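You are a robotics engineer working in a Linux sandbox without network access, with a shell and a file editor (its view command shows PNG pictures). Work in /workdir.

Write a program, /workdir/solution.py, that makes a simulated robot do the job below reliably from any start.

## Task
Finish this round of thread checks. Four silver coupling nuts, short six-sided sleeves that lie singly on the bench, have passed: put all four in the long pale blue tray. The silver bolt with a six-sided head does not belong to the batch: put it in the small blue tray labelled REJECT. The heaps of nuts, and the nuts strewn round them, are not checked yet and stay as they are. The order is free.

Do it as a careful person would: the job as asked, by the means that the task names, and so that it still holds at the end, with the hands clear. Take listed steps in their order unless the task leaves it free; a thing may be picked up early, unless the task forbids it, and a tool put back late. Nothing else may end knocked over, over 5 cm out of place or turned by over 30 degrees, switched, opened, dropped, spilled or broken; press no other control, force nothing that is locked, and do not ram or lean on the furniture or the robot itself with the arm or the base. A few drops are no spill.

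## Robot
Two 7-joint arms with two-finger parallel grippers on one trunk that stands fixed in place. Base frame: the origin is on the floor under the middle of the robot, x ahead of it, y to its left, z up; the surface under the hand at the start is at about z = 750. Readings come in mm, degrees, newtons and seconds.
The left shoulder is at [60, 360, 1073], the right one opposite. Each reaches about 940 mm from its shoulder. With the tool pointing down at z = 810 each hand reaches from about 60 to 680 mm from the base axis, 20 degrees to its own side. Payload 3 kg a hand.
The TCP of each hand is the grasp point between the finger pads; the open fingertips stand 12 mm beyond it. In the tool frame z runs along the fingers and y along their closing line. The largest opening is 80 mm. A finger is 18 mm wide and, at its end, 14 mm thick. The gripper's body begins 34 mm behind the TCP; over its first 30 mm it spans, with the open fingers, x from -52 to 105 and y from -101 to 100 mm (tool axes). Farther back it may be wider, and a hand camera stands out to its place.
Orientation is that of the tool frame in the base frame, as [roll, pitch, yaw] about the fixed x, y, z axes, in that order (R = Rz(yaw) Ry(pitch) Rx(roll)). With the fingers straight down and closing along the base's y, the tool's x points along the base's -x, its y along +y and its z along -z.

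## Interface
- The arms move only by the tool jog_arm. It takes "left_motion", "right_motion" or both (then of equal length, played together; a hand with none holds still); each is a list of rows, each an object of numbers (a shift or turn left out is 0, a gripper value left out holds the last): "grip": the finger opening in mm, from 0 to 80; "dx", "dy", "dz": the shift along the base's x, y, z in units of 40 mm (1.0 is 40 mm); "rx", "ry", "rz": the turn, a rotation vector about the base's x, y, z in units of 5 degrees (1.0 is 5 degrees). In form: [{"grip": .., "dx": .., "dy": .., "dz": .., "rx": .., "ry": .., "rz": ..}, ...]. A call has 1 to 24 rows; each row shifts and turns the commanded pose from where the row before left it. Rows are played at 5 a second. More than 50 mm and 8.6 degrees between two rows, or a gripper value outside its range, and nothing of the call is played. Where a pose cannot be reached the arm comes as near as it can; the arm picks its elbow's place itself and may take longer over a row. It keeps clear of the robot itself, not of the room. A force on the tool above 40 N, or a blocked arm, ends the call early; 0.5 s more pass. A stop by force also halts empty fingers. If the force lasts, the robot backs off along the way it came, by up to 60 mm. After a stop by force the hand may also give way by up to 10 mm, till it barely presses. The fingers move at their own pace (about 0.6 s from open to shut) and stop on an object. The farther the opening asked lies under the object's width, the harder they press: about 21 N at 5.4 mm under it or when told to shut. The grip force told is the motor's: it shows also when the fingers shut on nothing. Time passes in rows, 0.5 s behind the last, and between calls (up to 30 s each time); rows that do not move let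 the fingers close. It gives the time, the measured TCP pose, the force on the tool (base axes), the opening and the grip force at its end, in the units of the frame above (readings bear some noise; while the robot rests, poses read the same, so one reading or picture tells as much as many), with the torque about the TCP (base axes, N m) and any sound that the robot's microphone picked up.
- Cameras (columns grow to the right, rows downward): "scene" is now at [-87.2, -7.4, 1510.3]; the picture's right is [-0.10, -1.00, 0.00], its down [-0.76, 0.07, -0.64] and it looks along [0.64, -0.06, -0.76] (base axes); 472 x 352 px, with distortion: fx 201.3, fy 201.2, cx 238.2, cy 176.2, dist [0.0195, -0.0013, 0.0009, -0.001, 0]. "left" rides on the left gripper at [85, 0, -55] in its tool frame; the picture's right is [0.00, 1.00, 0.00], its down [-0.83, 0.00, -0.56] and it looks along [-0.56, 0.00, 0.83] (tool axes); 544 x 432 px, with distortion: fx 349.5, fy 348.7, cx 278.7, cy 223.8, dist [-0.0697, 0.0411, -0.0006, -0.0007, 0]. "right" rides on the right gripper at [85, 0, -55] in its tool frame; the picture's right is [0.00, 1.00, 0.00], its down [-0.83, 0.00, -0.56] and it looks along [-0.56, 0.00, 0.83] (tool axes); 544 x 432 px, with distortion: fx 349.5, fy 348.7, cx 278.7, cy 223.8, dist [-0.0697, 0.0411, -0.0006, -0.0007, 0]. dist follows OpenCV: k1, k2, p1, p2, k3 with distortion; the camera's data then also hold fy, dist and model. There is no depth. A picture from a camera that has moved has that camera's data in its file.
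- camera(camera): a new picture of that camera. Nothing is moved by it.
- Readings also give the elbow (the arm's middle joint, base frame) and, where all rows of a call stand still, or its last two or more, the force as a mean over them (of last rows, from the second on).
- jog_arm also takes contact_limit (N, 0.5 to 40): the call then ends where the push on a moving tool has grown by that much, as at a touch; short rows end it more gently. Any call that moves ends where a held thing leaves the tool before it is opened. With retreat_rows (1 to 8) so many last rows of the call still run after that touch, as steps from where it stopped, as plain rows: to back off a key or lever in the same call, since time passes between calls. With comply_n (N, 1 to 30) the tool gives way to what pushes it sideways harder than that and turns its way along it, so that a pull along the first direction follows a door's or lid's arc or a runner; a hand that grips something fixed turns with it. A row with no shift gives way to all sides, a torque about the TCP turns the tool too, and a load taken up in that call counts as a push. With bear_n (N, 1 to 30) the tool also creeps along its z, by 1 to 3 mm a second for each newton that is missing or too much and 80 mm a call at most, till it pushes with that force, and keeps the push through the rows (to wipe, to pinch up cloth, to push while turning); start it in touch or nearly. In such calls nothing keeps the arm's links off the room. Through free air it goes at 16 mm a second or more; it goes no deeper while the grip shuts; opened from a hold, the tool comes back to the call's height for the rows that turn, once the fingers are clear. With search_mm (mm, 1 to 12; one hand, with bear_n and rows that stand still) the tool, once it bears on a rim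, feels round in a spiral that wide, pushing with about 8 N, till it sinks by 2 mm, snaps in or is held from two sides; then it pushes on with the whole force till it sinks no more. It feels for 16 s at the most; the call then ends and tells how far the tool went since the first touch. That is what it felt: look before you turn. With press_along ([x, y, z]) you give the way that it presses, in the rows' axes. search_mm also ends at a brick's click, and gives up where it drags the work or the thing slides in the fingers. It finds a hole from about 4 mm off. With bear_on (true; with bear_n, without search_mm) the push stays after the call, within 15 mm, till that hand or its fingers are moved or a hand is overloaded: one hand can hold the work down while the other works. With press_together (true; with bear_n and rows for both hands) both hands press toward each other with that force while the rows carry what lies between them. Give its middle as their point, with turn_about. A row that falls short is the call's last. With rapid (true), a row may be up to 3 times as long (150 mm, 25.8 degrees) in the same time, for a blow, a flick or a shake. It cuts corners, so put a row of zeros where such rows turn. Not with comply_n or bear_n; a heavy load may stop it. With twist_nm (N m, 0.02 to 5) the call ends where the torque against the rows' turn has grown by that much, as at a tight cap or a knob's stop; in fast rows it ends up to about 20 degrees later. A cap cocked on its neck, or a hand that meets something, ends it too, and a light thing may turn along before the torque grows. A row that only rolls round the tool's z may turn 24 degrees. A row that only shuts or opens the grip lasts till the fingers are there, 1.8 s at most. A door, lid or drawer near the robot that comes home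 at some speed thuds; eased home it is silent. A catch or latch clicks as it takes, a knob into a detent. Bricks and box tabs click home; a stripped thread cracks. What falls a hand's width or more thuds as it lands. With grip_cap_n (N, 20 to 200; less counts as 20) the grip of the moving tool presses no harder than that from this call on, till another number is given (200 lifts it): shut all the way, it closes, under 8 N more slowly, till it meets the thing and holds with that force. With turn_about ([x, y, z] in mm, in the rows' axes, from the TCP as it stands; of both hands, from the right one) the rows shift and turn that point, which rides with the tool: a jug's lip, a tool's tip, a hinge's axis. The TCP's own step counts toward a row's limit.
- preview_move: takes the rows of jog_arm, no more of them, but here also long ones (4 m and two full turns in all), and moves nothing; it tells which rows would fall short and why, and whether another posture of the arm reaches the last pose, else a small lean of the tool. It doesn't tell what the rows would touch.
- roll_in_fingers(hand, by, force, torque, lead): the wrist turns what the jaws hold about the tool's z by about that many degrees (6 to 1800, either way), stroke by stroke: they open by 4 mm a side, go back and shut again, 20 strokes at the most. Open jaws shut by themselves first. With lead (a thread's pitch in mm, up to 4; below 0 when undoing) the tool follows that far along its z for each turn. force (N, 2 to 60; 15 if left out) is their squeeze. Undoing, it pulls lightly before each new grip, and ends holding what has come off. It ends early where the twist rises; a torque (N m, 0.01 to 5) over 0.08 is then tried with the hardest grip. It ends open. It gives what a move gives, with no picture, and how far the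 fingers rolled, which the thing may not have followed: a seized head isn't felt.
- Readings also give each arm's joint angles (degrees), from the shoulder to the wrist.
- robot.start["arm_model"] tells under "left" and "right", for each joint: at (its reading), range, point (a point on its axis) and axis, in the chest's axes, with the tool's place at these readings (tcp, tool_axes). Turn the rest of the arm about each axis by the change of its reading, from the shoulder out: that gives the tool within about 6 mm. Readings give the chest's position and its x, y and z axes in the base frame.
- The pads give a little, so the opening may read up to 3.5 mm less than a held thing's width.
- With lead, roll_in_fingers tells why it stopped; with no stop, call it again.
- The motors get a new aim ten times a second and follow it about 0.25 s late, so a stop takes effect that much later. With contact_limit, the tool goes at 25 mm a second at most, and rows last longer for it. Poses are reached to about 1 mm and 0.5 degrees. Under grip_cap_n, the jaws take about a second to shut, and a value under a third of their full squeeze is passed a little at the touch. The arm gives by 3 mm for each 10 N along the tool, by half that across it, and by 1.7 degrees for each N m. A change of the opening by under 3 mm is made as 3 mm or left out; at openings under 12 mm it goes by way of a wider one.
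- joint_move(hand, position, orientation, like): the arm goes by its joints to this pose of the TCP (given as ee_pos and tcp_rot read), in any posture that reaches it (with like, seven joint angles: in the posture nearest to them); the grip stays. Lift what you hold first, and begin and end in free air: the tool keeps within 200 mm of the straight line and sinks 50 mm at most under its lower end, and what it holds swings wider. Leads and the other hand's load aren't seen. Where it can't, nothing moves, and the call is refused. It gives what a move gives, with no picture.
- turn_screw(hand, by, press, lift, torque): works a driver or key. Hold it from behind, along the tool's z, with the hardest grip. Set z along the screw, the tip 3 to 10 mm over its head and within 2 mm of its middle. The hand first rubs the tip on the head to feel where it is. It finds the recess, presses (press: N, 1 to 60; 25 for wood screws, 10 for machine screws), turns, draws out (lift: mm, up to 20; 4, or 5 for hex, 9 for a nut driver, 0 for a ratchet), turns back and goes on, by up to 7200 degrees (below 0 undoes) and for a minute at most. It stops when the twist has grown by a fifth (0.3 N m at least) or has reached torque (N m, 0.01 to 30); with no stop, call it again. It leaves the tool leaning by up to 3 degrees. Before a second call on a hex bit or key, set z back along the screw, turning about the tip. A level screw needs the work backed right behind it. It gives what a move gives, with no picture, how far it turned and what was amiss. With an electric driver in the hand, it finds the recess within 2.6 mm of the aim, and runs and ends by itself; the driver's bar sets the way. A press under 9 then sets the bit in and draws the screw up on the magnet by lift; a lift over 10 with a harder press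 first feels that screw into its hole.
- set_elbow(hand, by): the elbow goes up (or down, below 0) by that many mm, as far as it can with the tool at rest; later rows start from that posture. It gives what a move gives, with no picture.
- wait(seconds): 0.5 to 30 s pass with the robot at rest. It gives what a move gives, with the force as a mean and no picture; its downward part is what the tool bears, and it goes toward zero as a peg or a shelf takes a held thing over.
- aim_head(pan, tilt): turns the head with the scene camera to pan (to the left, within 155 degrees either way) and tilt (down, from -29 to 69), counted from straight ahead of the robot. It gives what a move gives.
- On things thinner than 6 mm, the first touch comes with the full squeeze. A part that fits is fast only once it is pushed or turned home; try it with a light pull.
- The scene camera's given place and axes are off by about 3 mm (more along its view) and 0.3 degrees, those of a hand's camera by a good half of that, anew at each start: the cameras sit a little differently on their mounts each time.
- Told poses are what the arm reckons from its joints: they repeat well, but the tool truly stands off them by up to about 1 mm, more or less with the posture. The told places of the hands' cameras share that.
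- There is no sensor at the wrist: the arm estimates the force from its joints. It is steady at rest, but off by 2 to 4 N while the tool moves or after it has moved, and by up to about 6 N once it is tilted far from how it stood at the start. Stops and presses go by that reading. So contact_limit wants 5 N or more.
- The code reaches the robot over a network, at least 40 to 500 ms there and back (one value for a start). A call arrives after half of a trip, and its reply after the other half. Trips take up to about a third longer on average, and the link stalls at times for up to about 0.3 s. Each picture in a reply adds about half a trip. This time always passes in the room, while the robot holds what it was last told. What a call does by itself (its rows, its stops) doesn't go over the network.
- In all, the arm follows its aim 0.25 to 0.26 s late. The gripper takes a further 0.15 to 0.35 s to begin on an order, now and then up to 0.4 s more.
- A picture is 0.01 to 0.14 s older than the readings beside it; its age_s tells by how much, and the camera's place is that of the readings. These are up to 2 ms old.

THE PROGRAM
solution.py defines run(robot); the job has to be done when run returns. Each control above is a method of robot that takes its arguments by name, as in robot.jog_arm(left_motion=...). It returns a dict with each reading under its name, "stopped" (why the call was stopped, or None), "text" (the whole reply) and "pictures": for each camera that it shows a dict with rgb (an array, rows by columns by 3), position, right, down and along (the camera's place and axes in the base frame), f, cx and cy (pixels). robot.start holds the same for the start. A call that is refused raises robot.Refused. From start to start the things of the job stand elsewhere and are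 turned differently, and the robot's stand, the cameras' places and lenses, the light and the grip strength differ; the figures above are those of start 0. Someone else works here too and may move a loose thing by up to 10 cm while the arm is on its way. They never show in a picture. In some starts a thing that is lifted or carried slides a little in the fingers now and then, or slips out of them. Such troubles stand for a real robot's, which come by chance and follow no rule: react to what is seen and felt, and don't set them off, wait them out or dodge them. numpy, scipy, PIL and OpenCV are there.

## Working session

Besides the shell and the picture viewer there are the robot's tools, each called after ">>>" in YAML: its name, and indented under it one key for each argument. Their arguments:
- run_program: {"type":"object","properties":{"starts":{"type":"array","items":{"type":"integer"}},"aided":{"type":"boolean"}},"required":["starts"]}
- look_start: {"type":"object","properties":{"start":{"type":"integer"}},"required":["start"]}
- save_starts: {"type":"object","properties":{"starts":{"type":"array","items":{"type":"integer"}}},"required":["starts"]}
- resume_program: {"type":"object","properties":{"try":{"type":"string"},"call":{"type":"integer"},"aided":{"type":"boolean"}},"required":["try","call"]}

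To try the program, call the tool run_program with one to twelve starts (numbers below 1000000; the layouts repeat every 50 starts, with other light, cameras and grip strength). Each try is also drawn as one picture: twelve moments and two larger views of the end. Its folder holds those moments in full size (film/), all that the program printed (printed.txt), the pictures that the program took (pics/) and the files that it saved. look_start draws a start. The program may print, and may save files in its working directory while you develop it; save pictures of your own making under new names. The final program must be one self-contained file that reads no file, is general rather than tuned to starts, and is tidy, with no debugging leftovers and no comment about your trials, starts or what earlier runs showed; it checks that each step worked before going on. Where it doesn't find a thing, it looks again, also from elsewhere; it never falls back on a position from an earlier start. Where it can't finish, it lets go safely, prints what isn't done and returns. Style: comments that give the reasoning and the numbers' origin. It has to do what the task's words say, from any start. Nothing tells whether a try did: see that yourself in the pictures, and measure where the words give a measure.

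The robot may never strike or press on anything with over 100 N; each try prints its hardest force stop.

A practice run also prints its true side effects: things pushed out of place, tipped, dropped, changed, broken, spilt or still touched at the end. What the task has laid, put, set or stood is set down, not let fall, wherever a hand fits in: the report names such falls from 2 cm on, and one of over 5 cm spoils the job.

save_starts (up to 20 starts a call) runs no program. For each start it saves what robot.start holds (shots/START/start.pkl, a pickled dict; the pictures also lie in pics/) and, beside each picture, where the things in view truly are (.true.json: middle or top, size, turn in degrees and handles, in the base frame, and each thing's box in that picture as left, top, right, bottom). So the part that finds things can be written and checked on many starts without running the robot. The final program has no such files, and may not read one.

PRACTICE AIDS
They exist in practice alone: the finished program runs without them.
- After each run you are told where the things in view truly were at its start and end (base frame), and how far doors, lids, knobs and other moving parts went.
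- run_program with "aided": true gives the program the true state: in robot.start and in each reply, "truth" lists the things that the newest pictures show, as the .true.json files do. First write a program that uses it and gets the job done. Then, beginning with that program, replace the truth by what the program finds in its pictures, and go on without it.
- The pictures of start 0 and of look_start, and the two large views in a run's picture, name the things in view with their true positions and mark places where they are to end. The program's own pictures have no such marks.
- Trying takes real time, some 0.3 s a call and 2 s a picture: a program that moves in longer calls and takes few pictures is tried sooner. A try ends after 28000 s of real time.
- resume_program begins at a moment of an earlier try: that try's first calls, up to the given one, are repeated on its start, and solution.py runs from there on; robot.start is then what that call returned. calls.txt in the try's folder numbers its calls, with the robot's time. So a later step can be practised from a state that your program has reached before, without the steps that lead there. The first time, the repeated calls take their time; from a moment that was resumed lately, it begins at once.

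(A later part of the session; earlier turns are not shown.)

```bash
cd /workdir && cat dev/build.sh && dev/build.sh && wc -l solution.py && awk 'length>100' solution.py && cat solution.py | sed -n 1,420p
```

```text
#!/bin/bash
# build.sh [extra files]: final = part1 + part2; extra files are appended for development
cd /workdir && cat dev/part1.py dev/part2.py > dev/final.py && cat dev/final.py "$@" > solution.py && python -m py_compile solution.py && wc -l solution.py
884 solution.py
884 solution.py
"""Puts the four loose coupling nuts in the pale blue tray and the bolt in the REJECT tray.

The hand cameras survey the bench from above. Each loose part is then looked at from
close by, gripped, carried low, set down on its tray's floor and counted there. A step
that fails leads to a new survey, so a thing that has been moved or has slipped is
simply found again. Lengths are in mm and angles in degrees.
"""
from dataclasses import dataclass, replace
from itertools import pairwise, product
from typing import NamedTuple

import cv2
import numpy as np
from scipy.spatial.transform import Rotation

# ------------------------------------------------------------------ the workplace

# Sizes are those of the things themselves. Where the things stand is found in the pictures.
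BENCH_Z = 750.0      # the robot's stand is fixed in height
TRAY_FLOOR = 4.0     # height of a tray's floor over the bench
RIM_WIDTH = 11.0     # the flat top of a tray's wall
WALL = 4.0           # the wall's thickness at its foot
TALL_HEIGHT = 210.0  # the bagged foam blocks at the back, the tallest things on the bench
BAG_SLACK = 20.0     # a clear bag stands about this far out from the foam that shows

HIDDEN, OTHER, MAT, PALE, DEEP = range(5)  # what a pixel shows; the last two are blues


@dataclass(frozen=True)
class TrayKind:
    length: float
    width: float
    height: float
    slope: float       # how far the floor's edge lies inside the rim's outer edge
    colour: int
    slots: tuple = ()  # places for parts, as (along, across) from its centre


# Two by two slots leave 10 of air between an opened finger and the walls or the next nut;
# the two at the ends are spares.
TRAYS = {
    "parts": TrayKind(359, 279, 50, 30, DEEP),
    "pale blue": TrayKind(241, 108, 40, 20, PALE,
                          (*product((-26, 26), (-13, 13)), (-64, 0), (64, 0))),
    "REJECT": TrayKind(146, 126, 45, 27, DEEP, ((0, 0),)),
}


@dataclass(frozen=True)
class PartKind:
    length: float
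    thinnest: float
    widest: float
    seen_length: tuple  # range of its bright streak in a picture, blur included
    tray: str
    count: int


# The bolt has a shank of 6 by 30 under a head of 4 by 11.5; a nut is 9 across its flats and
# 10.4 across its corners. Length is what tells them apart in a picture.
PARTS = {
    "bolt": PartKind(34, 6, 11.5, (30, 44), "REJECT", 1),
    "nut": PartKind(20, 9, 10.4, (15.5, 30), "pale blue", 4),
}
PART_HEIGHT = 9.0


def unit(heading):
    return np.array([np.cos(np.radians(heading)), np.sin(np.radians(heading))])


def fold(angle, middle=0.0):
    """The angle of the same line (so modulo 180) that lies nearest to `middle`."""
    return (angle - middle + 90.0) % 180.0 - 90.0 + middle


def distance(a, b):
    return float(np.hypot(a[0] - b[0], a[1] - b[1]))


@dataclass(eq=False)
class Thing:
    """Something on the bench with a rectangular outline."""
    kind: str
    centre: np.ndarray
    heading: float  # of its long side
    length: float
    width: float

    def axes(self):
        return np.array([unit(self.heading), unit(self.heading + 90)])

    def own(self, xy):
        """Bench points as (along, across) from its centre."""
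        return (np.asarray(xy) - self.centre) @ self.axes().T

    def gap(self, xy):
        """How far bench points lie outside its outline."""
        return (np.abs(self.own(xy)) - [self.length / 2, self.width / 2]).max(axis=-1)

    def covers(self, xy, grow=0.0):
        return self.gap(xy) <= grow

    def shade(self, grid, grow=0.0):
        """How much of each cell of a grid it covers, from 0 to 1."""
        half = np.array([self.length, self.width]) / 2 + grow
        inside = np.clip((half - np.abs(self.own(grid.xy))) / grid.step + 0.5, 0, 1)
        return inside.prod(axis=-1).astype(np.float32)

    def corners(self, grow=0.0):
        half = np.array([self.length, self.width]) / 2 + grow
        return self.centre + (half * [[1, 1], [-1, 1], [-1, -1], [1, -1]]) @ self.axes()

    def outline(self, height, grow=0.0):
        """Points round it, 4 mm apart, at that height over the bench."""
        corners = self.corners(grow)
        xy = np.vstack([np.linspace(a, b, int(distance(a, b) / 4) + 2)
                        for a, b in zip(corners, np.roll(corners, 1, axis=0))])
        return np.c_[xy, np.full(len(xy), BENCH_Z + height)]


# ------------------------------------------------------------------------ seeing

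class Grid:
    """A bird's-eye raster: rows run along x, columns along y."""

    def __init__(self, low, high, step):
        self.low, self.step = np.array(low, float), step
        ticks = [np.arange(a, b, step, dtype=np.float32) for a, b in zip(low, high)]
        self.xy = np.stack(np.meshgrid(*ticks, indexing="ij"), axis=-1)

    @classmethod
    def around(cls, centre, radius, step):
        return cls(np.array(centre[:2]) - radius, np.array(centre[:2]) + radius, step)

    @classmethod
    def bench(cls, step):
        """All of the bench that the hands can reach."""
        return cls((180, -700), (950, 720), step)

    def disc(self, diameter):
        cells = int(diameter / self.step) | 1
        return cv2.getStructuringElement(cv2.MORPH_ELLIPSE, (cells, cells))


def blobs(mask):
    """The connected pieces of a mask, each as (rows, columns)."""
    count, labels, stats, _ = cv2.connectedComponentsWithStats(mask.astype(np.uint8))
    for i in range(1, count):
        left, top, width, height = stats[i, :4]
        rows, columns = np.nonzero(labels[top:top + height, left:left + width] == i)
        yield rows + top, columns + left


def hull_of(shape, rows, columns):
    hull = cv2.convexHull(np.c_[columns, rows].astype(np.int32))
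    return cv2.fillConvexPoly(np.zeros(shape, np.uint8), hull, 1) > 0


class View:
    """One picture of a hand camera, with each pixel classed by its colour."""

    def __init__(self, picture, fingers):
        self.camera = picture
        self.rgb = picture["rgb"].astype(np.float32)
        red, green, blue = cv2.split(cv2.GaussianBlur(self.rgb, (0, 0), 1.2))
        # Ratios hold under any brightness. The green excess is over 0.19 on the mat and
        # under 0.04 on grey things; the blue excess is 0.12 to 0.42 on the pale tray and
        # 0.5 to 0.65 on the others. The 10 keeps the grain of black pixels out of both.
        green_excess = (green - (red + blue) / 2) / (green + 10)
        blue_excess = (blue - green) / (blue + 10)
        mat = green_excess > 0.12
        self.mat_level = float(np.median(green[mat])) if mat.any() else 80.0
        lit = blue > 1.1 * self.mat_level  # the shadow under a blue tray is blue too
        self.labels = np.full(mat.shape, OTHER, np.uint8)
        self.labels[mat] = MAT
        self.labels[lit & (blue_excess > 0.09) & (blue > 1.2 * red)] = PALE
        self.labels[(blue > 230) & (blue > red)] = PALE  # overexposed, it loses its tint
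        # Where blue is near its limit, red tells the trays apart: under 0.3 of it, or over
        # 0.38. What lies within a deep blue rim (a label, a heap) belongs to that tray.
        deep = (blue_excess > 0.46) | ((blue > 200) & (red < 0.34 * blue))
        for rows, columns in blobs(lit & deep):
            if len(rows) > 300:
                self.labels[hull_of(mat.shape, rows, columns) & ~mat] = DEEP
        for corners in fingers:
            columns, rows = self.pixels(corners).T
            self.labels[hull_of(mat.shape, rows, columns)] = HIDDEN

    def pixels(self, points):
        """Where base-frame points show, as (column, row), by OpenCV's lens model."""
        c = self.camera
        axes = np.array([c["right"], c["down"], c["along"]], np.float32)
        local = (points - c["position"]).astype(np.float32) @ axes.T
        depth = np.maximum(local[..., 2], 1.0)
        x, y = local[..., 0] / depth, local[..., 1] / depth
        k1, k2, p1, p2, k3 = (float(k) for k in c["dist"])
        r2 = np.minimum(x * x + y * y, 1.5)  # past the corners the polynomial may fold back
        radial = 1 + r2 * (k1 + r2 * (k2 + r2 * k3))
        cross = 2 * np.clip(x * y, -1, 1)
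        u = x * radial + p1 * cross + p2 * (r2 + 2 * np.minimum(x * x, r2))
        v = y * radial + p2 * cross + p1 * (r2 + 2 * np.minimum(y * y, r2))
        return np.stack([c["f"] * u + c["cx"], c["fy"] * v + c["cy"]], axis=-1)

    def lay_flat(self, grid, height):
        """Colours and classes on the level plane at that height over the bench."""
        z = np.full(grid.xy.shape[:2] + (1,), BENCH_Z + height, np.float32)
        where = self.pixels(np.concatenate([grid.xy, z], axis=-1))
        where = np.clip(where, -50, 5000).astype(np.float32)
        rgb = cv2.remap(self.rgb, where, None, cv2.INTER_LINEAR,
                        borderMode=cv2.BORDER_REPLICATE)
        return rgb, cv2.remap(self.labels, where, None, cv2.INTER_NEAREST)


def rise_over_ground(signal, grid):
    """By how much narrow things outshine their surroundings. A part shows up to 14 mm
    wide; the mat's mottles and its glare are wider than the disc and drop out."""
    smooth = cv2.GaussianBlur(signal, (0, 0), 0.9 / grid.step)
    return cv2.morphologyEx(smooth, cv2.MORPH_TOPHAT, grid.disc(17))


def measure(xy, step):
    """Cells as a Thing: their main axis and their extent along and across it."""
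    centre = xy.mean(axis=0)
    (xx, xy_), (_, yy) = np.cov(xy.T)
    thing = Thing("other", centre, np.degrees(np.arctan2(2 * xy_, xx - yy)) / 2, 0, 0)
    along = thing.own(xy)[:, 0]
    length = float(np.ptp(along)) + step
    middle = centre + unit(thing.heading) * (along.min() + along.max()) / 2
    return Thing("other", middle, thing.heading, length, len(xy) * step ** 2 / length)


def streaks(rise, threshold, grid):
    """The bright streaks that the upper faces of metal parts make, named by length."""
    bright = cv2.morphologyEx((rise > threshold).astype(np.uint8), cv2.MORPH_CLOSE, grid.disc(3))
    for cells in blobs(bright):
        values = rise[cells]
        # Cut at about half its own brightness, so that blur does not add to its size.
        core = values > max(threshold, 0.45 * np.percentile(values, 75))
        if not 30 < core.sum() * grid.step ** 2 < 1200:  # a part shows 60 to 300 square mm
            continue
        thing = measure(grid.xy[cells][core], grid.step)
        if 2.5 < thing.width < 14 and np.percentile(values, 75) > 1.5 * threshold:
            for name, kind in PARTS.items():
                if kind.seen_length[0] <= thing.length < kind.seen_length[1]:
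                    thing.kind = name
        yield thing


def window(grid, thing, radius):
    """The slices of the grid round a thing."""
    middle = (thing.centre - grid.low) / grid.step
    return tuple(slice(max(0, int(m - radius / grid.step)), int(m + radius / grid.step))
                 for m in middle)


def find_on_mat(view, grid):
    """The nuts, bolts and other small things (the thread gauge) that lie on the mat."""
    rgb, labels = view.lay_flat(grid, PART_HEIGHT - 1.5)
    # The mat has least red and steel has all colours alike, so red gives most contrast.
    rise = rise_over_ground(rgb[..., 0], grid)
    threshold = 0.17 * view.mat_level  # over the grain, and under half of a dull face
    rise[labels == HIDDEN] = 0

    def stands_out(thing):
        """Whole in view, with mat round it, and well brighter than that. Steel leads by
        0.4 of the mat's level and by 1.7 times the unevenness of its surroundings, or
        more; glare and the creases of a bag fade into theirs."""
        near = window(grid, thing, 75)
        xy, seen, red = grid.xy[near], labels[near], rgb[near][..., 0]
        ring = thing.covers(xy, 11) & ~thing.covers(xy, 5)
        if (seen[thing.covers(xy, 4)] == HIDDEN).any() or np.mean(seen[ring] == MAT) < 0.55:
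            return False
        dark, light = np.percentile(red[ring & np.isin(seen, (MAT, OTHER))], (15, 85))
        lead = np.percentile(red[thing.covers(xy)], 75) - light
        return lead > max(0.3 * view.mat_level, 1.4 * (light - dark))

    # The gauge's silver ends and its lettering could pass for parts. With its black
    # handle it is one piece of 89 mm, far longer than the bolt.
    solid = ((labels == OTHER) | (rise > threshold)) & (labels != DEEP)
    rods = [measure(grid.xy[cells], grid.step) for cells in blobs(solid)
            if 250 < len(cells[0]) * grid.step ** 2 < 2000]
    rods = [replace(rod, width=12) for rod in rods if 55 < rod.length < 120 and 5 < rod.width < 17]
    # Against the mat even the bolt shows over 4 wide; a crease in a bag is narrower.
    parts = [thing for thing in streaks(rise, threshold, grid) if thing.kind in PARTS
             and thing.width > 4 and not any(rod.covers(thing.centre, 3) for rod in rods)]
    return [thing for thing in rods + parts if stands_out(thing)]


def find_in_tray(view, tray):
    """What lies on a tray's floor. The upper face of a part is greyer than the plastic
    round it by 0.1 or more in red over blue, a ratio that shadows hardly change."""
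    kind, height = TRAYS[tray.kind], TRAY_FLOOR + PART_HEIGHT - 2
    grid = Grid.around(tray.centre, 130, 1.0)
    rgb, labels = view.lay_flat(grid, height)
    # The rim is greyer too, so leave out what is seen within 3 of it.
    eye = np.array(view.camera["position"])
    at_rim = grid.xy + (eye[:2] - grid.xy) * (kind.height - height) / (eye[2] - BENCH_Z - height)
    floor = (tray.covers(grid.xy, 2 - kind.slope) & tray.covers(at_rim, -3 - RIM_WIDTH)
             & (labels != HIDDEN))
    greyness = (0.7 * rgb[..., 0] + 0.3 * rgb[..., 1]) / (rgb[..., 2] + 10)
    greyness = cv2.GaussianBlur(greyness, (0, 0), 0.8)
    # A median over 15, three times the width of that face, gives the plastic's own value.
    plastic = cv2.medianBlur(np.clip(200 * greyness, 0, 255).astype(np.uint8), 15) / 200
    return list(streaks((greyness - plastic) * floor, 0.042, grid))


def fit_tray(name, views, taken=(), last=None):
    """The place where a tray's rim and foot, each at its own height, cover most of its
    colour and least of anything else, or None. Cells that no view shows count for
    nothing, so part of a tray will do when there is a `last` place to start from."""
    kind = TRAYS[name]
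    grid = Grid.bench(4.0) if last is None else Grid.around(last.centre, 270, 2.5)
    layers = []
    for height, grow in ((kind.height, 0), (0, WALL - kind.slope)):
        labels = np.array([view.lay_flat(grid, height)[1] for view in views])
        seen = (labels != HIDDEN).sum(axis=0)
        votes = (2 * (labels == kind.colour).sum(axis=0) - seen) / np.maximum(seen, 1)
        for other in taken:
            if TRAYS[other.kind].colour == kind.colour:
                votes[other.covers(grid.xy, 15) & (seen > 0)] = -1
        # The foot can only speak against a place. It tells the outer wall from the rim.
        layers.append((np.minimum(votes, 1 if height else 0).astype(np.float32), grow))

    # The score is in parts of the tray's area. Where the views leave the place open,
    # a slight pull (1 % for 100 mm or for 45 degrees) keeps it at the last one.
    pull = 0 if last is None else 1e-4 * np.linalg.norm(grid.xy - last.centre, axis=-1)
    reach = np.ceil(np.hypot(kind.length, kind.width) / 2 / grid.step) * grid.step
    stamp = Grid((-reach, -reach), (reach + 1, reach + 1), grid.step)
    cells = kind.length * kind.width / grid.step ** 2
    best, best_score = None, -np.inf
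    for heading in np.arange(0, 180, 2.0):
        tray = Thing(name, np.zeros(2), heading, kind.length, kind.width)
        score = sum(cv2.filter2D(votes, -1, tray.shade(stamp, grow), borderType=cv2.BORDER_CONSTANT)
                    for votes, grow in layers) / cells - pull
        if last is not None:
            score -= 0.01 * abs(fold(heading - last.heading)) / 45
        if score.max() > best_score:
            best_score = score.max()
            best = replace(tray, centre=grid.xy[score >= best_score - 2e-4].mean(axis=0))

    # Enough of it must be in view, and three quarters of that must have its colour.
    votes = layers[0][0][best.covers(grid.xy)]
    shown = np.count_nonzero(votes)
    enough = shown > (0.6 if last is None else 0.15) * len(votes)
    return best if enough and np.sum(votes > 0) > 0.75 * shown else None


def find_tall(views):
    """Points on the sides of whatever is no tray and hides a patch of mat over 55 wide,
    which is more than any part or the gauge does."""
    grid = Grid.bench(5.0)
    labels = np.array([view.lay_flat(grid, 0)[1] for view in views])
    mat = cv2.morphologyEx((labels == MAT).any(axis=0).astype(np.uint8),
                           cv2.MORPH_OPEN, grid.disc(25))
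    if not mat.any():
        return np.zeros((0, 3))
    bench = hull_of(mat.shape, *max(blobs(mat), key=lambda cells: len(cells[0])))
    covered = (labels.max(axis=0) == OTHER) & bench
    tall = cv2.morphologyEx(covered.astype(np.uint8), cv2.MORPH_OPEN, grid.disc(55))
    tall = cv2.dilate(tall, grid.disc(2 * BAG_SLACK))
    edge = grid.xy[tall > cv2.erode(tall, grid.disc(15))]
    return np.vstack([np.c_[edge, np.full(len(edge), BENCH_Z + height)]
                      for height in np.arange(TALL_HEIGHT, 0, -35)])


# ------------------------------------------------------------------------ moving

SHOULDERS = {"left": np.array([60.0, 360.0, 1073.0]), "right": np.array([60.0, -360.0, 1073.0])}
STRAIGHT_DOWN = Rotation.from_euler("xyz", [180, 0, 180], degrees=True)
# The gripper's sizes are from the robot's description.
FINGERTIP = 12.0  # beyond the TCP
BODY = (-52, 105, 101, 46)  # the gripper's body: back, front, side, height over the fingertips
SWEEP = 150.0     # its corners lie 146 from its axis
MARGIN = 6.0      # things are seen up to 5 from where they are
PAD_GIVE = 3.5    # an opening may read that much under the width of what is held
RELEASE = 9.0     # opening by this much frees the part by 2.7 a side, or more


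class Mishap(Exception):
    """A step did not work; the text says how that showed."""


class Pose(NamedTuple):
    """The point between the fingertips, and how the hand is turned. At yaw 0 the fingers
    close along y with the camera toward the robot; pitch tips the hand toward its camera."""
    x: float
    y: float
    z: float
    yaw: float = 0.0
    pitch: float = 0.0


class Option(NamedTuple):
    """One way to hold the hand for a step. A cost of 1 is like 1 mm lost of a margin."""
    cost: float
    pose: Pose
    opening: float


class Arm:
    """One arm with its gripper and camera."""

    def __init__(self, robot, side):
        self.robot, self.side = robot, side
        self.shoulder = SHOULDERS[side]
        self.outward = np.sign(self.shoulder[1])
        self.readings = robot.start
        self.picked_at = None  # where the part in its fingers came from

    @property
    def width(self):
        return self.readings[f"{self.side}_width"]

    def tool(self):
        """The TCP and the tool's orientation, as last read."""
        turn = Rotation.from_euler("xyz", self.readings[f"{self.side}_tcp_rot"], degrees=True)
        return np.array(self.readings[f"{self.side}_ee_pos"], float), turn

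    def pose(self):
        place, turn = self.tool()
```

```bash
cd /workdir && sed -n 420,884p solution.py
```

```text
        place, turn = self.tool()
        tip = place + turn.apply([0, 0, FINGERTIP])
        yaw, pitch, _ = (self.lean(tip).inv() * turn * STRAIGHT_DOWN.inv()).as_euler("ZYX", True)
        return Pose(*tip, yaw, -pitch)

    def overreach(self, tip, axis):
        """How far the wrist would be outside its range from the shoulder. By the arm model
        it lies 219 behind the fingertips and 88 to the side, and the elbow's stops keep it
        213 to 719 from the shoulder; about 20 are kept in hand at either end."""
        way = self.shoulder - tip + 219 * axis
        along = (way * axis).sum(axis=-1)
        span = np.hypot(np.sqrt((way * way).sum(axis=-1) - along ** 2) - 88, along)
        return np.maximum(0, np.maximum(232 - span, span - 695))

    def lean(self, tip):
        """The least tilt, toward or away from the shoulder, that brings a place in reach."""
        dx, dy = np.subtract(tip[:2], self.shoulder[:2])
        angles = np.arange(-30, 30.1, 0.25)
        tilts = Rotation.from_rotvec(np.outer(angles, [-dy, dx, 0]) / np.hypot(dx, dy), True)
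        cost = np.abs(angles) + self.overreach(np.array(tip), tilts.apply([0, 0, -1]))
        return tilts[int(np.argmin(cost))]

    def frame(self, pose):
        """The TCP and the tool's orientation for a pose."""
        turn = (self.lean(pose[:3]) * Rotation.from_euler("ZY", [pose.yaw, -pose.pitch], True)
                * STRAIGHT_DOWN)
        return np.array(pose[:3]) - turn.apply([0, 0, FINGERTIP]), turn

    def raised(self, pose, z):
        """The pose moved along the fingers until their tips are at that height."""
        axis = self.frame(pose)[1].apply([0, 0, 1])
        return Pose(*(pose[:3] + axis * (z - pose.z) / axis[2]), pose.yaw, pose.pitch)

    def dip(self, pose, opening):
        """How far a tilt puts the lowest corner of the fingers (18 by 14) under the pose."""
        across, closing, _ = np.abs(self.frame(pose)[1].as_matrix()[2])
        return 9 * across + (opening / 2 + 14) * closing

    def awkwardness(self, pose, opening, obstacles):
        """The cost of a pose: for coming near obstacles, and for straining the arm."""
        turn = self.frame(pose)[1]
        front, side, depth = turn.inv().apply(obstacles - pose[:3]).T
        cost = 0.0
        # A finger thickens from 14 at its tip to 26 under the body. Heights are known
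        # better than places, so 1 of overlap upward counts like 3 sideways.
        for back, ahead, half, bottom in ((-9, 9, opening / 2 + 16, 0),
                                          (-11, 11, opening / 2 + 25, 25), BODY):
            sideways = np.min([front - back, ahead - front, half - np.abs(side)], axis=0) + MARGIN
            cost += np.max(np.minimum(sideways, 3 * (1 - depth - bottom)), initial=0)
        corners = turn.apply([(x, y, -BODY[3]) for x in BODY[:2] for y in (-BODY[2], BODY[2])])
        cost += 3 * max(0, BENCH_Z + 12 - pose.z - corners[:, 2].min())
        cost += self.overreach(np.array(pose[:3]), turn.apply([0, 0, 1]))
        cost += 0.3 * self.dip(pose, opening)  # a tilted pair of fingers grips a low part badly

        # The last joint is at ease with the camera toward the shoulder. From there it can
        # turn 80 one way and 150 the other and still be well off its stops.
        azimuth = np.degrees(np.arctan2(pose.y - self.shoulder[1], pose.x - self.shoulder[0]))
        if abs(pose.yaw) > 165 or not -80 < self.outward * (azimuth - pose.yaw) < 150:
            cost += 1000
        return cost + abs(pose.yaw - 0.6 * azimuth) / 30 + abs(pose.yaw - self.pose().yaw) / 90

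    def best(self, options, obstacles):
        return min((option._replace(cost=option.cost + self.awkwardness(*option[1:], obstacles))
                    for option in options), key=lambda option: option.cost)

    def rows_through(self, poses, step):
        """Rows of at most `step` mm and 8.5 degrees from where the tool is through the poses."""
        place, turn = self.tool()
        rows = []
        for start, goal in pairwise([self.pose(), *poses]):
            change = np.abs(np.subtract(goal, start))
            count = np.ceil(max(np.linalg.norm(change[:3]) / step, change[3:].max() / 7))
            for pose in np.linspace(start, goal, int(count) + 1)[1:]:
                next_place, next_turn = self.frame(Pose(*pose))
                spin = (next_turn * turn.inv()).as_rotvec(degrees=True)
                parts = int(np.linalg.norm(spin) / 8.5) + 1  # a changing lean adds to the turn
                values = np.r_[(next_place - place) / 40, spin / 5] / parts
                rows += [dict(zip(("dx", "dy", "dz", "rx", "ry", "rz"), values.tolist()))] * parts
                place, turn = next_place, next_turn
        return rows

    def play(self, rows, **limits):
        """Plays rows, 24 to a call. Returns why the robot stopped early, or None."""
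        for first in range(0, len(rows), 24):
            motion = {f"{self.side}_motion": rows[first:first + 24]}
            try:
                self.readings = self.robot.jog_arm(**motion, **limits)
            except self.robot.Refused as refusal:
                raise Mishap(f"a move was refused: {refusal}") from refusal
            if self.readings["stopped"]:
                return self.readings["stopped"]
        return None

    def move(self, *poses, step=35, opening=None):
        """Goes through the poses and makes sure that it has come to the last."""
        grip = {} if opening is None else {"grip": float(opening)}
        stopped = self.play([row | grip for row in self.rows_through(poses, step) or [{}]])
        if stopped:
            raise Mishap(f"the {self.side} arm stopped: {stopped}")
        (place, turn), (aim, aim_turn) = self.tool(), self.frame(poses[-1])
        if np.linalg.norm(place - aim) > 5 or np.degrees((turn * aim_turn.inv()).magnitude()) > 4:
            raise Mishap(f"the {self.side} arm fell short of its pose")

    def rise(self, z):
        """Draws the fingers back along themselves to that height, if they are under it."""
        here = self.pose()
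        if here.z < z:
            self.move(self.raised(here, z), step=15)

    def grip(self, opening):
        self.play([{"grip": float(opening)}])

    def lower(self, pose, gap):
        """Lowers the fingers along themselves until their lowest corner is `gap` over the
        pose, or until they feel something, and returns the height that they came to. A stop
        comes 0.25 s late and the arm gives 0.3 mm/N, so the last stretch, where a part
        may lie, goes at 6.5 mm/s, which adds only 5 N."""
        ground = pose.z + self.dip(pose, self.width)
        for height, step, limit in ((PART_HEIGHT + 2, 5, 8), (gap, 1.3, 5)):
            rows = self.rows_through([self.raised(pose, ground + height)], step)
            if self.play(rows, contact_limit=limit):
                touch = self.pose().z
                self.rise(touch + 2)  # fingers that rest on a tray drag it as they open
                return touch - ground
        return self.pose().z - ground

    def holds(self):
        """Empty fingers shut to 0; the thinnest grip, on the bolt's shank, reads 2.5 or more."""
        return self.picked_at is not None and self.width > 2

    def release(self):
        self.grip(min(80, self.width + RELEASE))
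        self.picked_at = None

    def raise_elbow(self):
        """The elbow wanders a little with each trip. At its highest it is out of the way."""
        try:
            self.readings = self.robot.set_elbow(hand=self.side, by=300)
        except self.robot.Refused as refusal:
            print(f"The {self.side} elbow stays where it is: {refusal}")

    def look(self):
        try:
            picture = self.robot.camera(camera=self.side)["pictures"][self.side]
        except self.robot.Refused as refusal:
            raise Mishap(f"a picture was refused: {refusal}") from refusal
        # Each finger as a wedge, 3 or 4 larger all round, so that it can be left out.
        (place, turn), half = self.tool(), self.width / 2
        wedge = [(x, half + y, z) for x in (-12, 12)
                 for y, z in ((-4, 14), (18, 14), (-4, -30), (32, -30))]
        return View(picture, [place + turn.apply(np.multiply(wedge, (1, s, 1))) for s in (1, -1)])


# ----------------------------------------------------------------------- the job

# Heights of the fingertips. From the first a part shows between the open fingers, 10 to
# 15 pixels wide; from the second a whole tray fits in the picture; the third clears all.
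HOVER_Z, INSPECT_Z, SURVEY_Z = BENCH_Z + 88, BENCH_Z + 138, BENCH_Z + 298
# The fingertips pass this far over a rim, and a part hangs 1.5 under them. Any higher,
# and a part that slips would fall over 50 into the REJECT tray.
RIM_CLEARANCE = 8.0
# Poses are good to about 1. The fingertips stop that little over the mat, and let a part
# go when it is as near the floor.
GRIP_GAP, RELEASE_GAP = 1.5, 3.0
FRONT_LANE = 380.0  # an x at which the hand is over the front of the bench

# Where each hand looks from, as (x, y outward, yaw outward). The first two show all of
# the bench; the others see behind and under things when something is not found.
STATIONS = ((300, 120, 0), (300, 390, 0), (430, 300, 0), (430, 60, 0),
            (380, 100, -60), (380, 330, -60))
REST = (320, 480, 0)

MAX_ROUNDS = 16  # two setbacks for each part still leave rounds to spare
PATIENCE = 5  # rounds in a row that may pass with no part put away


def tray_points(tray):
    """Points on a tray's rim and on its sloping walls."""
    kind = TRAYS[tray.kind]
    rings = ((kind.height, 0), (kind.height, RIM_WIDTH),
             (kind.height / 2, (kind.slope + RIM_WIDTH) / 2), (10, kind.slope - 2))
    return np.vstack([tray.outline(height, -inset) for height, inset in rings])


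def yaws_of(heading):
    """The yaws, within a half turn either way, that close the fingers across a heading."""
    return [fold(heading, middle) for middle in (-90, 90)]


class Job:
    """What is known of the bench, and the steps that clear it."""

    def __init__(self, robot):
        self.arms = {side: Arm(robot, side) for side in SHOULDERS}
        self.trays = {}
        self.contents = {}  # what each tray held when it was last inspected
        self.loose = []     # small things on the mat
        self.tall = np.zeros((0, 3))
        self.tried = []     # the poses of all grips so far

    def count(self, name):
        """How many parts of a kind were last seen in their tray."""
        return sum(thing.kind == name for thing in self.contents.get(PARTS[name].tray, ()))

    def missing(self):
        return sum(max(0, kind.count - self.count(name)) for name, kind in PARTS.items())

    def other_trays(self, name):
        return [tray for tray in self.trays.values() if tray.kind != name]

    def on_open_bench(self, thing):
        """The heaps and the nuts strewn round them lie to the right of the parts tray.
        What seems to lie under a tray is a label on its wall."""
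        return (thing.centre[1] > self.trays["parts"].corners()[:, 1].min()
                and not any(tray.covers(thing.centre, -MARGIN) for tray in self.trays.values()))

    def obstacles(self, but=None):
        """Points on all that is known, except for what lies at the place `but`."""
        small = [t.outline(PART_HEIGHT) for t in self.loose
                 if but is None or distance(t.centre, but) > 12]
        inside = [t.outline(TRAY_FLOOR + PART_HEIGHT) for things in self.contents.values()
                  for t in things]
        return np.vstack([self.tall, *small, *inside, *map(tray_points, self.trays.values())])

    def route(self, start, goal, keep_off=()):
        """Three legs: back toward the robot, across, and out to the goal. The tall things
        stand at the back, so the hand backs off until it can turn and cross clear of them."""
        if distance(start, goal) < 15 and abs(start.yaw - goal.yaw) < 15:
            return [goal]
        for lane in np.linspace(max(start.x, goal.x), min(start.x, goal.x, FRONT_LANE) - 20, 40):
            first, second = (pose._replace(x=min(pose.x, lane)) for pose in (start, goal))
            path = np.linspace(first[:2], second[:2], 40)
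            gaps = np.linalg.norm(path[:, None] - self.tall[:, :2], axis=-1)
            if (gaps > SWEEP).all() and not any(t.covers(path, 35).any() for t in keep_off):
                break
        return [first, second, goal]

    def travel(self, arm, goal, opening=None):
        arm.move(*self.route(arm.pose(), goal), opening=opening)

    def go_to_station(self, arm, station):
        x, y, yaw = station
        self.travel(arm, Pose(x, arm.outward * y, SURVEY_Z, arm.outward * yaw), opening=80)

    def carry(self, arm, spot):
        """Takes the held part to just over a spot. It stays as low as the rims allow and
        goes round the other trays, so that a part that slips can be picked up again."""
        start = arm.pose()
        others = [tray for tray in self.trays.values() if not tray.covers(spot[:2])]
        legs = self.route(start, spot, keep_off=others)
        path = np.vstack([np.linspace(a[:2], b[:2], 40) for a, b in pairwise([start, *legs])])
        rims = [TRAYS[t.kind].height for t in self.trays.values() if t.covers(path, 30).any()]
        z = BENCH_Z + max(rims, default=PART_HEIGHT) + RIM_CLEARANCE + arm.dip(spot, arm.width)
        arm.rise(z)
        arm.move(*(leg._replace(z=z) for leg in legs[:-1]), arm.raised(spot, z))
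        if not arm.holds():
            raise Mishap("the part has slipped out of the fingers")

    def survey(self, stations):
        """Maps the bench anew from above."""
        views = []
        for arm in self.arms.values():
            for station in stations:
                self.go_to_station(arm, station)
                views.append(arm.look())
            self.go_to_station(arm, REST)
            arm.raise_elbow()
        self.tall = find_tall(views)
        # The large parts tray comes first, so that the small one is not fitted inside it.
        for name in TRAYS:
            tray = fit_tray(name, views, self.other_trays(name) if name != "parts" else ())
            if tray is not None:
                self.trays[name] = tray
            elif name not in self.trays:
                raise Mishap(f"the {name} tray is not to be seen")

        # Of several sightings of a thing, the one from nearest above it is the best; from
        # over 500 away, at a slant of 54 degrees, its length can no longer be told.
        grid = Grid.bench(1.0)
        sightings = [(distance(thing.centre, view.camera["position"]), thing) for view in views
                     for thing in find_on_mat(view, grid) if self.on_open_bench(thing)]
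        self.loose = []
        for away, thing in sorted(sightings, key=lambda sighting: sighting[0]):
            twins = (t.kind == thing.kind and distance(t.centre, thing.centre) < 14
                     for t in self.loose)
            if away < 500 and not any(twins):
                self.loose.append(thing)

    def inspect(self, arm, name):
        """Looks into a tray from over its middle, following it if it has been moved."""
        for _ in range(3):
            tray = self.trays[name]
            options = [Option(cost, Pose(*tray.centre, INSPECT_Z, yaw), 80)
                       for cost, turn in ((0, 90), (10 * (tray.length / tray.width - 1), 0))
                       for yaw in yaws_of(tray.heading + turn)]
            arm.rise(HOVER_Z)
            self.travel(arm, arm.best(options, self.obstacles()).pose, None if arm.holds() else 80)
            view = arm.look()
            seen = fit_tray(name, [view], self.other_trays(name), tray)
            if seen is None:
                break
            self.trays[name], self.contents[name] = seen, find_in_tray(view, seen)
            if distance(seen.centre, tray.centre) < 20:
                return
        raise Mishap(f"the {name} tray is not where it was")

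    def choose_grip(self, arm, part):
        """The flat ends give the surest hold. The sides, even askew or off the middle, and
        a hand tipped away are for tight places. A grip that was tried counts against itself."""
        kind = PARTS[part.kind]
        # As (cost, turn, shift along the part, opening); 8 to spare at each finger.
        ways = [(0, 90, 0, kind.length + 16)]
        ways += [(6 + abs(skew) / 8 + abs(shift) / 2, skew, shift, kind.widest + 16 + abs(skew) / 3)
                 for skew in (0, -25, 25) for shift in (0, -5, 5)]
        options = []
        for (cost, turn, shift, opening), pitch in product(ways, (0, 15, -15)):
            for yaw in yaws_of(part.heading + turn):
                pose = Pose(*(part.centre + shift * unit(part.heading)), BENCH_Z, yaw, pitch)
                repeats = sum(distance(pose, old) < 15 and abs(yaw - old.yaw) < 40
                              for old in self.tried)
                options.append(Option(cost + abs(pitch) / 4 + 8 * repeats, pose, opening))
        return arm.best(options, self.obstacles(but=part.centre))

    def choose_view(self, arm, part, grip, blind):
        """A pose for a close look: over the grip, but turned if a rim would be in the way
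        or the part did not show from there. The line of sight passes the height of the
        rims 25 short of the part, which needs as much bare mat round it."""
        options = []
        for turn in range(-180, 180, 30):
            yaw = grip.pose.yaw + turn
            room = min(tray.gap(part.centre - 25 * unit(yaw)) for tray in self.trays.values())
            cost = max(0, 25 - room) + abs(turn) / 15 + 30 * sum(abs(yaw - b) < 50 for b in blind)
            pose = arm.raised(grip.pose._replace(yaw=yaw), HOVER_Z)
            options.append(Option(cost, pose, grip.opening))
        return arm.best(options, self.obstacles()).pose

    def find_again(self, arm, part):
        """Hovers over a part until a close look shows it where the hand expects it."""
        blind = []
        for _ in range(4):
            grip = self.choose_grip(arm, part)
            view = self.choose_view(arm, part, grip, blind)
            self.travel(arm, view, grip.opening)
            near = [thing for thing in find_on_mat(arm.look(), Grid.around(part.centre, 130, 0.7))
                    if distance(thing.centre, part.centre) < 60]
            self.loose = near + [t for t in self.loose if distance(t.centre, part.centre) >= 60]
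            alike = [thing for thing in near if thing.kind == part.kind]
            if alike:
                last, part = part, min(alike, key=lambda t: distance(t.centre, part.centre))
                if (distance(part.centre, last.centre) < 12
                        and abs(fold(part.heading - last.heading)) < 20):
                    return part
            elif blind:
                break
            else:
                blind.append(view.yaw)
        self.tried.append(grip.pose)
        raise Mishap(f"no {part.kind} lies where the survey showed one")

    def pick(self, arm, part):
        part = self.find_again(arm, part)
        _, pose, opening = self.choose_grip(arm, part)
        self.tried.append(pose)
        self.travel(arm, arm.raised(pose, HOVER_Z), opening)
        arm.move(arm.raised(pose, BENCH_Z + 60))  # 10 over the highest rim
        height = arm.lower(pose, GRIP_GAP)
        if height > PART_HEIGHT / 2:
            raise Mishap(f"the fingers met something {height:.0f} mm over the mat")
        arm.grip(0)
        kind = PARTS[part.kind]
        sizes = (kind.length, kind.thinnest, kind.widest)
        if not any(-PAD_GIVE < arm.width - size < 2 for size in sizes):
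            width = arm.width
            arm.grip(opening)
            raise Mishap(f"the fingers closed to {width:.1f} mm, which is no {part.kind}")
        arm.picked_at = pose
        self.loose.remove(part)

    def place(self, arm, name):
        """Sets the held part down on a free slot, once a look shows the tray still there."""
        for _ in range(3):
            tray = self.trays[name]
            options = [Option(0.3 * order + abs(turn - 90) / 30,
                              Pose(*(tray.centre + slot @ tray.axes()), BENCH_Z + TRAY_FLOOR, yaw),
                              arm.width + RELEASE)
                       for order, slot in enumerate(np.array(TRAYS[name].slots))
                       for turn in range(0, 180, 30) for yaw in yaws_of(tray.heading + turn)]
            spot = arm.best(options, self.obstacles()).pose
            self.carry(arm, spot)
            # So low down only part of the tray shows, which fixes it to about 12 mm and
            # may mix up its long and short sides.
            seen = fit_tray(name, [arm.look()], self.other_trays(name), tray)
            if (seen is not None and distance(seen.centre, tray.centre) < 15
                    and abs(fold(2 * (seen.heading - tray.heading))) < 20):
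                # A part that has slid down in the fingers touches early, but a rim earlier still.
                height = arm.lower(spot, RELEASE_GAP)
                if not arm.holds():
                    raise Mishap("the part has slipped out of the fingers")
                if height < 15:
                    arm.release()
                    return
            self.inspect(arm, name)
        raise Mishap(f"no free floor was found in the {name} tray")

    def put_away(self, name):
        """Takes the loose parts of one kind to their tray, with the hand on the tray's side."""
        tray = PARTS[name].tray
        arm = self.arms["left" if self.trays[tray].centre[1] > 0 else "right"]
        self.inspect(arm, tray)
        while parts := [thing for thing in self.loose if thing.kind == name]:
            before = self.count(name)
            # The easiest first; what has given trouble waits for the others.
            self.pick(arm, min(parts, key=lambda part: self.choose_grip(arm, part).cost
                               + 20 * sum(distance(part.centre, old) < 15 for old in self.tried)))
            self.place(arm, tray)
            self.inspect(arm, tray)
            if self.count(name) <= before:
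                raise Mishap(f"the {name} does not show in the {tray} tray")

    def stand_back(self, arm):
        """Lays down what the hand still holds, where it came from if it can, and goes to rest."""
        if arm.holds():
            self.attempt(self.carry, arm, arm.picked_at)
        if arm.holds():
            arm.lower(arm.raised(arm.pose(), BENCH_Z), RELEASE_GAP)
            arm.release()
        arm.picked_at = None
        arm.rise(HOVER_Z)
        self.go_to_station(arm, REST)

    def attempt(self, step, *arguments):
        try:
            step(*arguments)
        except Mishap as mishap:
            print(f"Setback: {mishap}.")

    def clear_hands(self):
        for arm in self.arms.values():
            self.attempt(self.stand_back, arm)

    def work(self):
        """Goes round until a round that began with nothing missing finds it still so."""
        self.clear_hands()
        in_vain = 0
        for _ in range(MAX_ROUNDS):
            before = self.missing()
            self.attempt(self.survey, STATIONS[:2 + 2 * in_vain])
            self.clear_hands()
            if len(self.trays) == len(TRAYS):
                for name in PARTS:
                    self.attempt(self.put_away, name)
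                    self.clear_hands()
            after = self.missing()
            in_vain = 0 if after < before else in_vain + 1
            if before == after == 0 or in_vain == PATIENCE:
                return


def run(robot):
    job = Job(robot)
    job.work()
    for name, kind in PARTS.items():
        seen = job.count(name)
        verdict = "Done" if seen >= kind.count else "NOT DONE"
        print(f"{verdict}: {seen} of {kind.count} {name}(s) seen in the {kind.tray} tray.")
```

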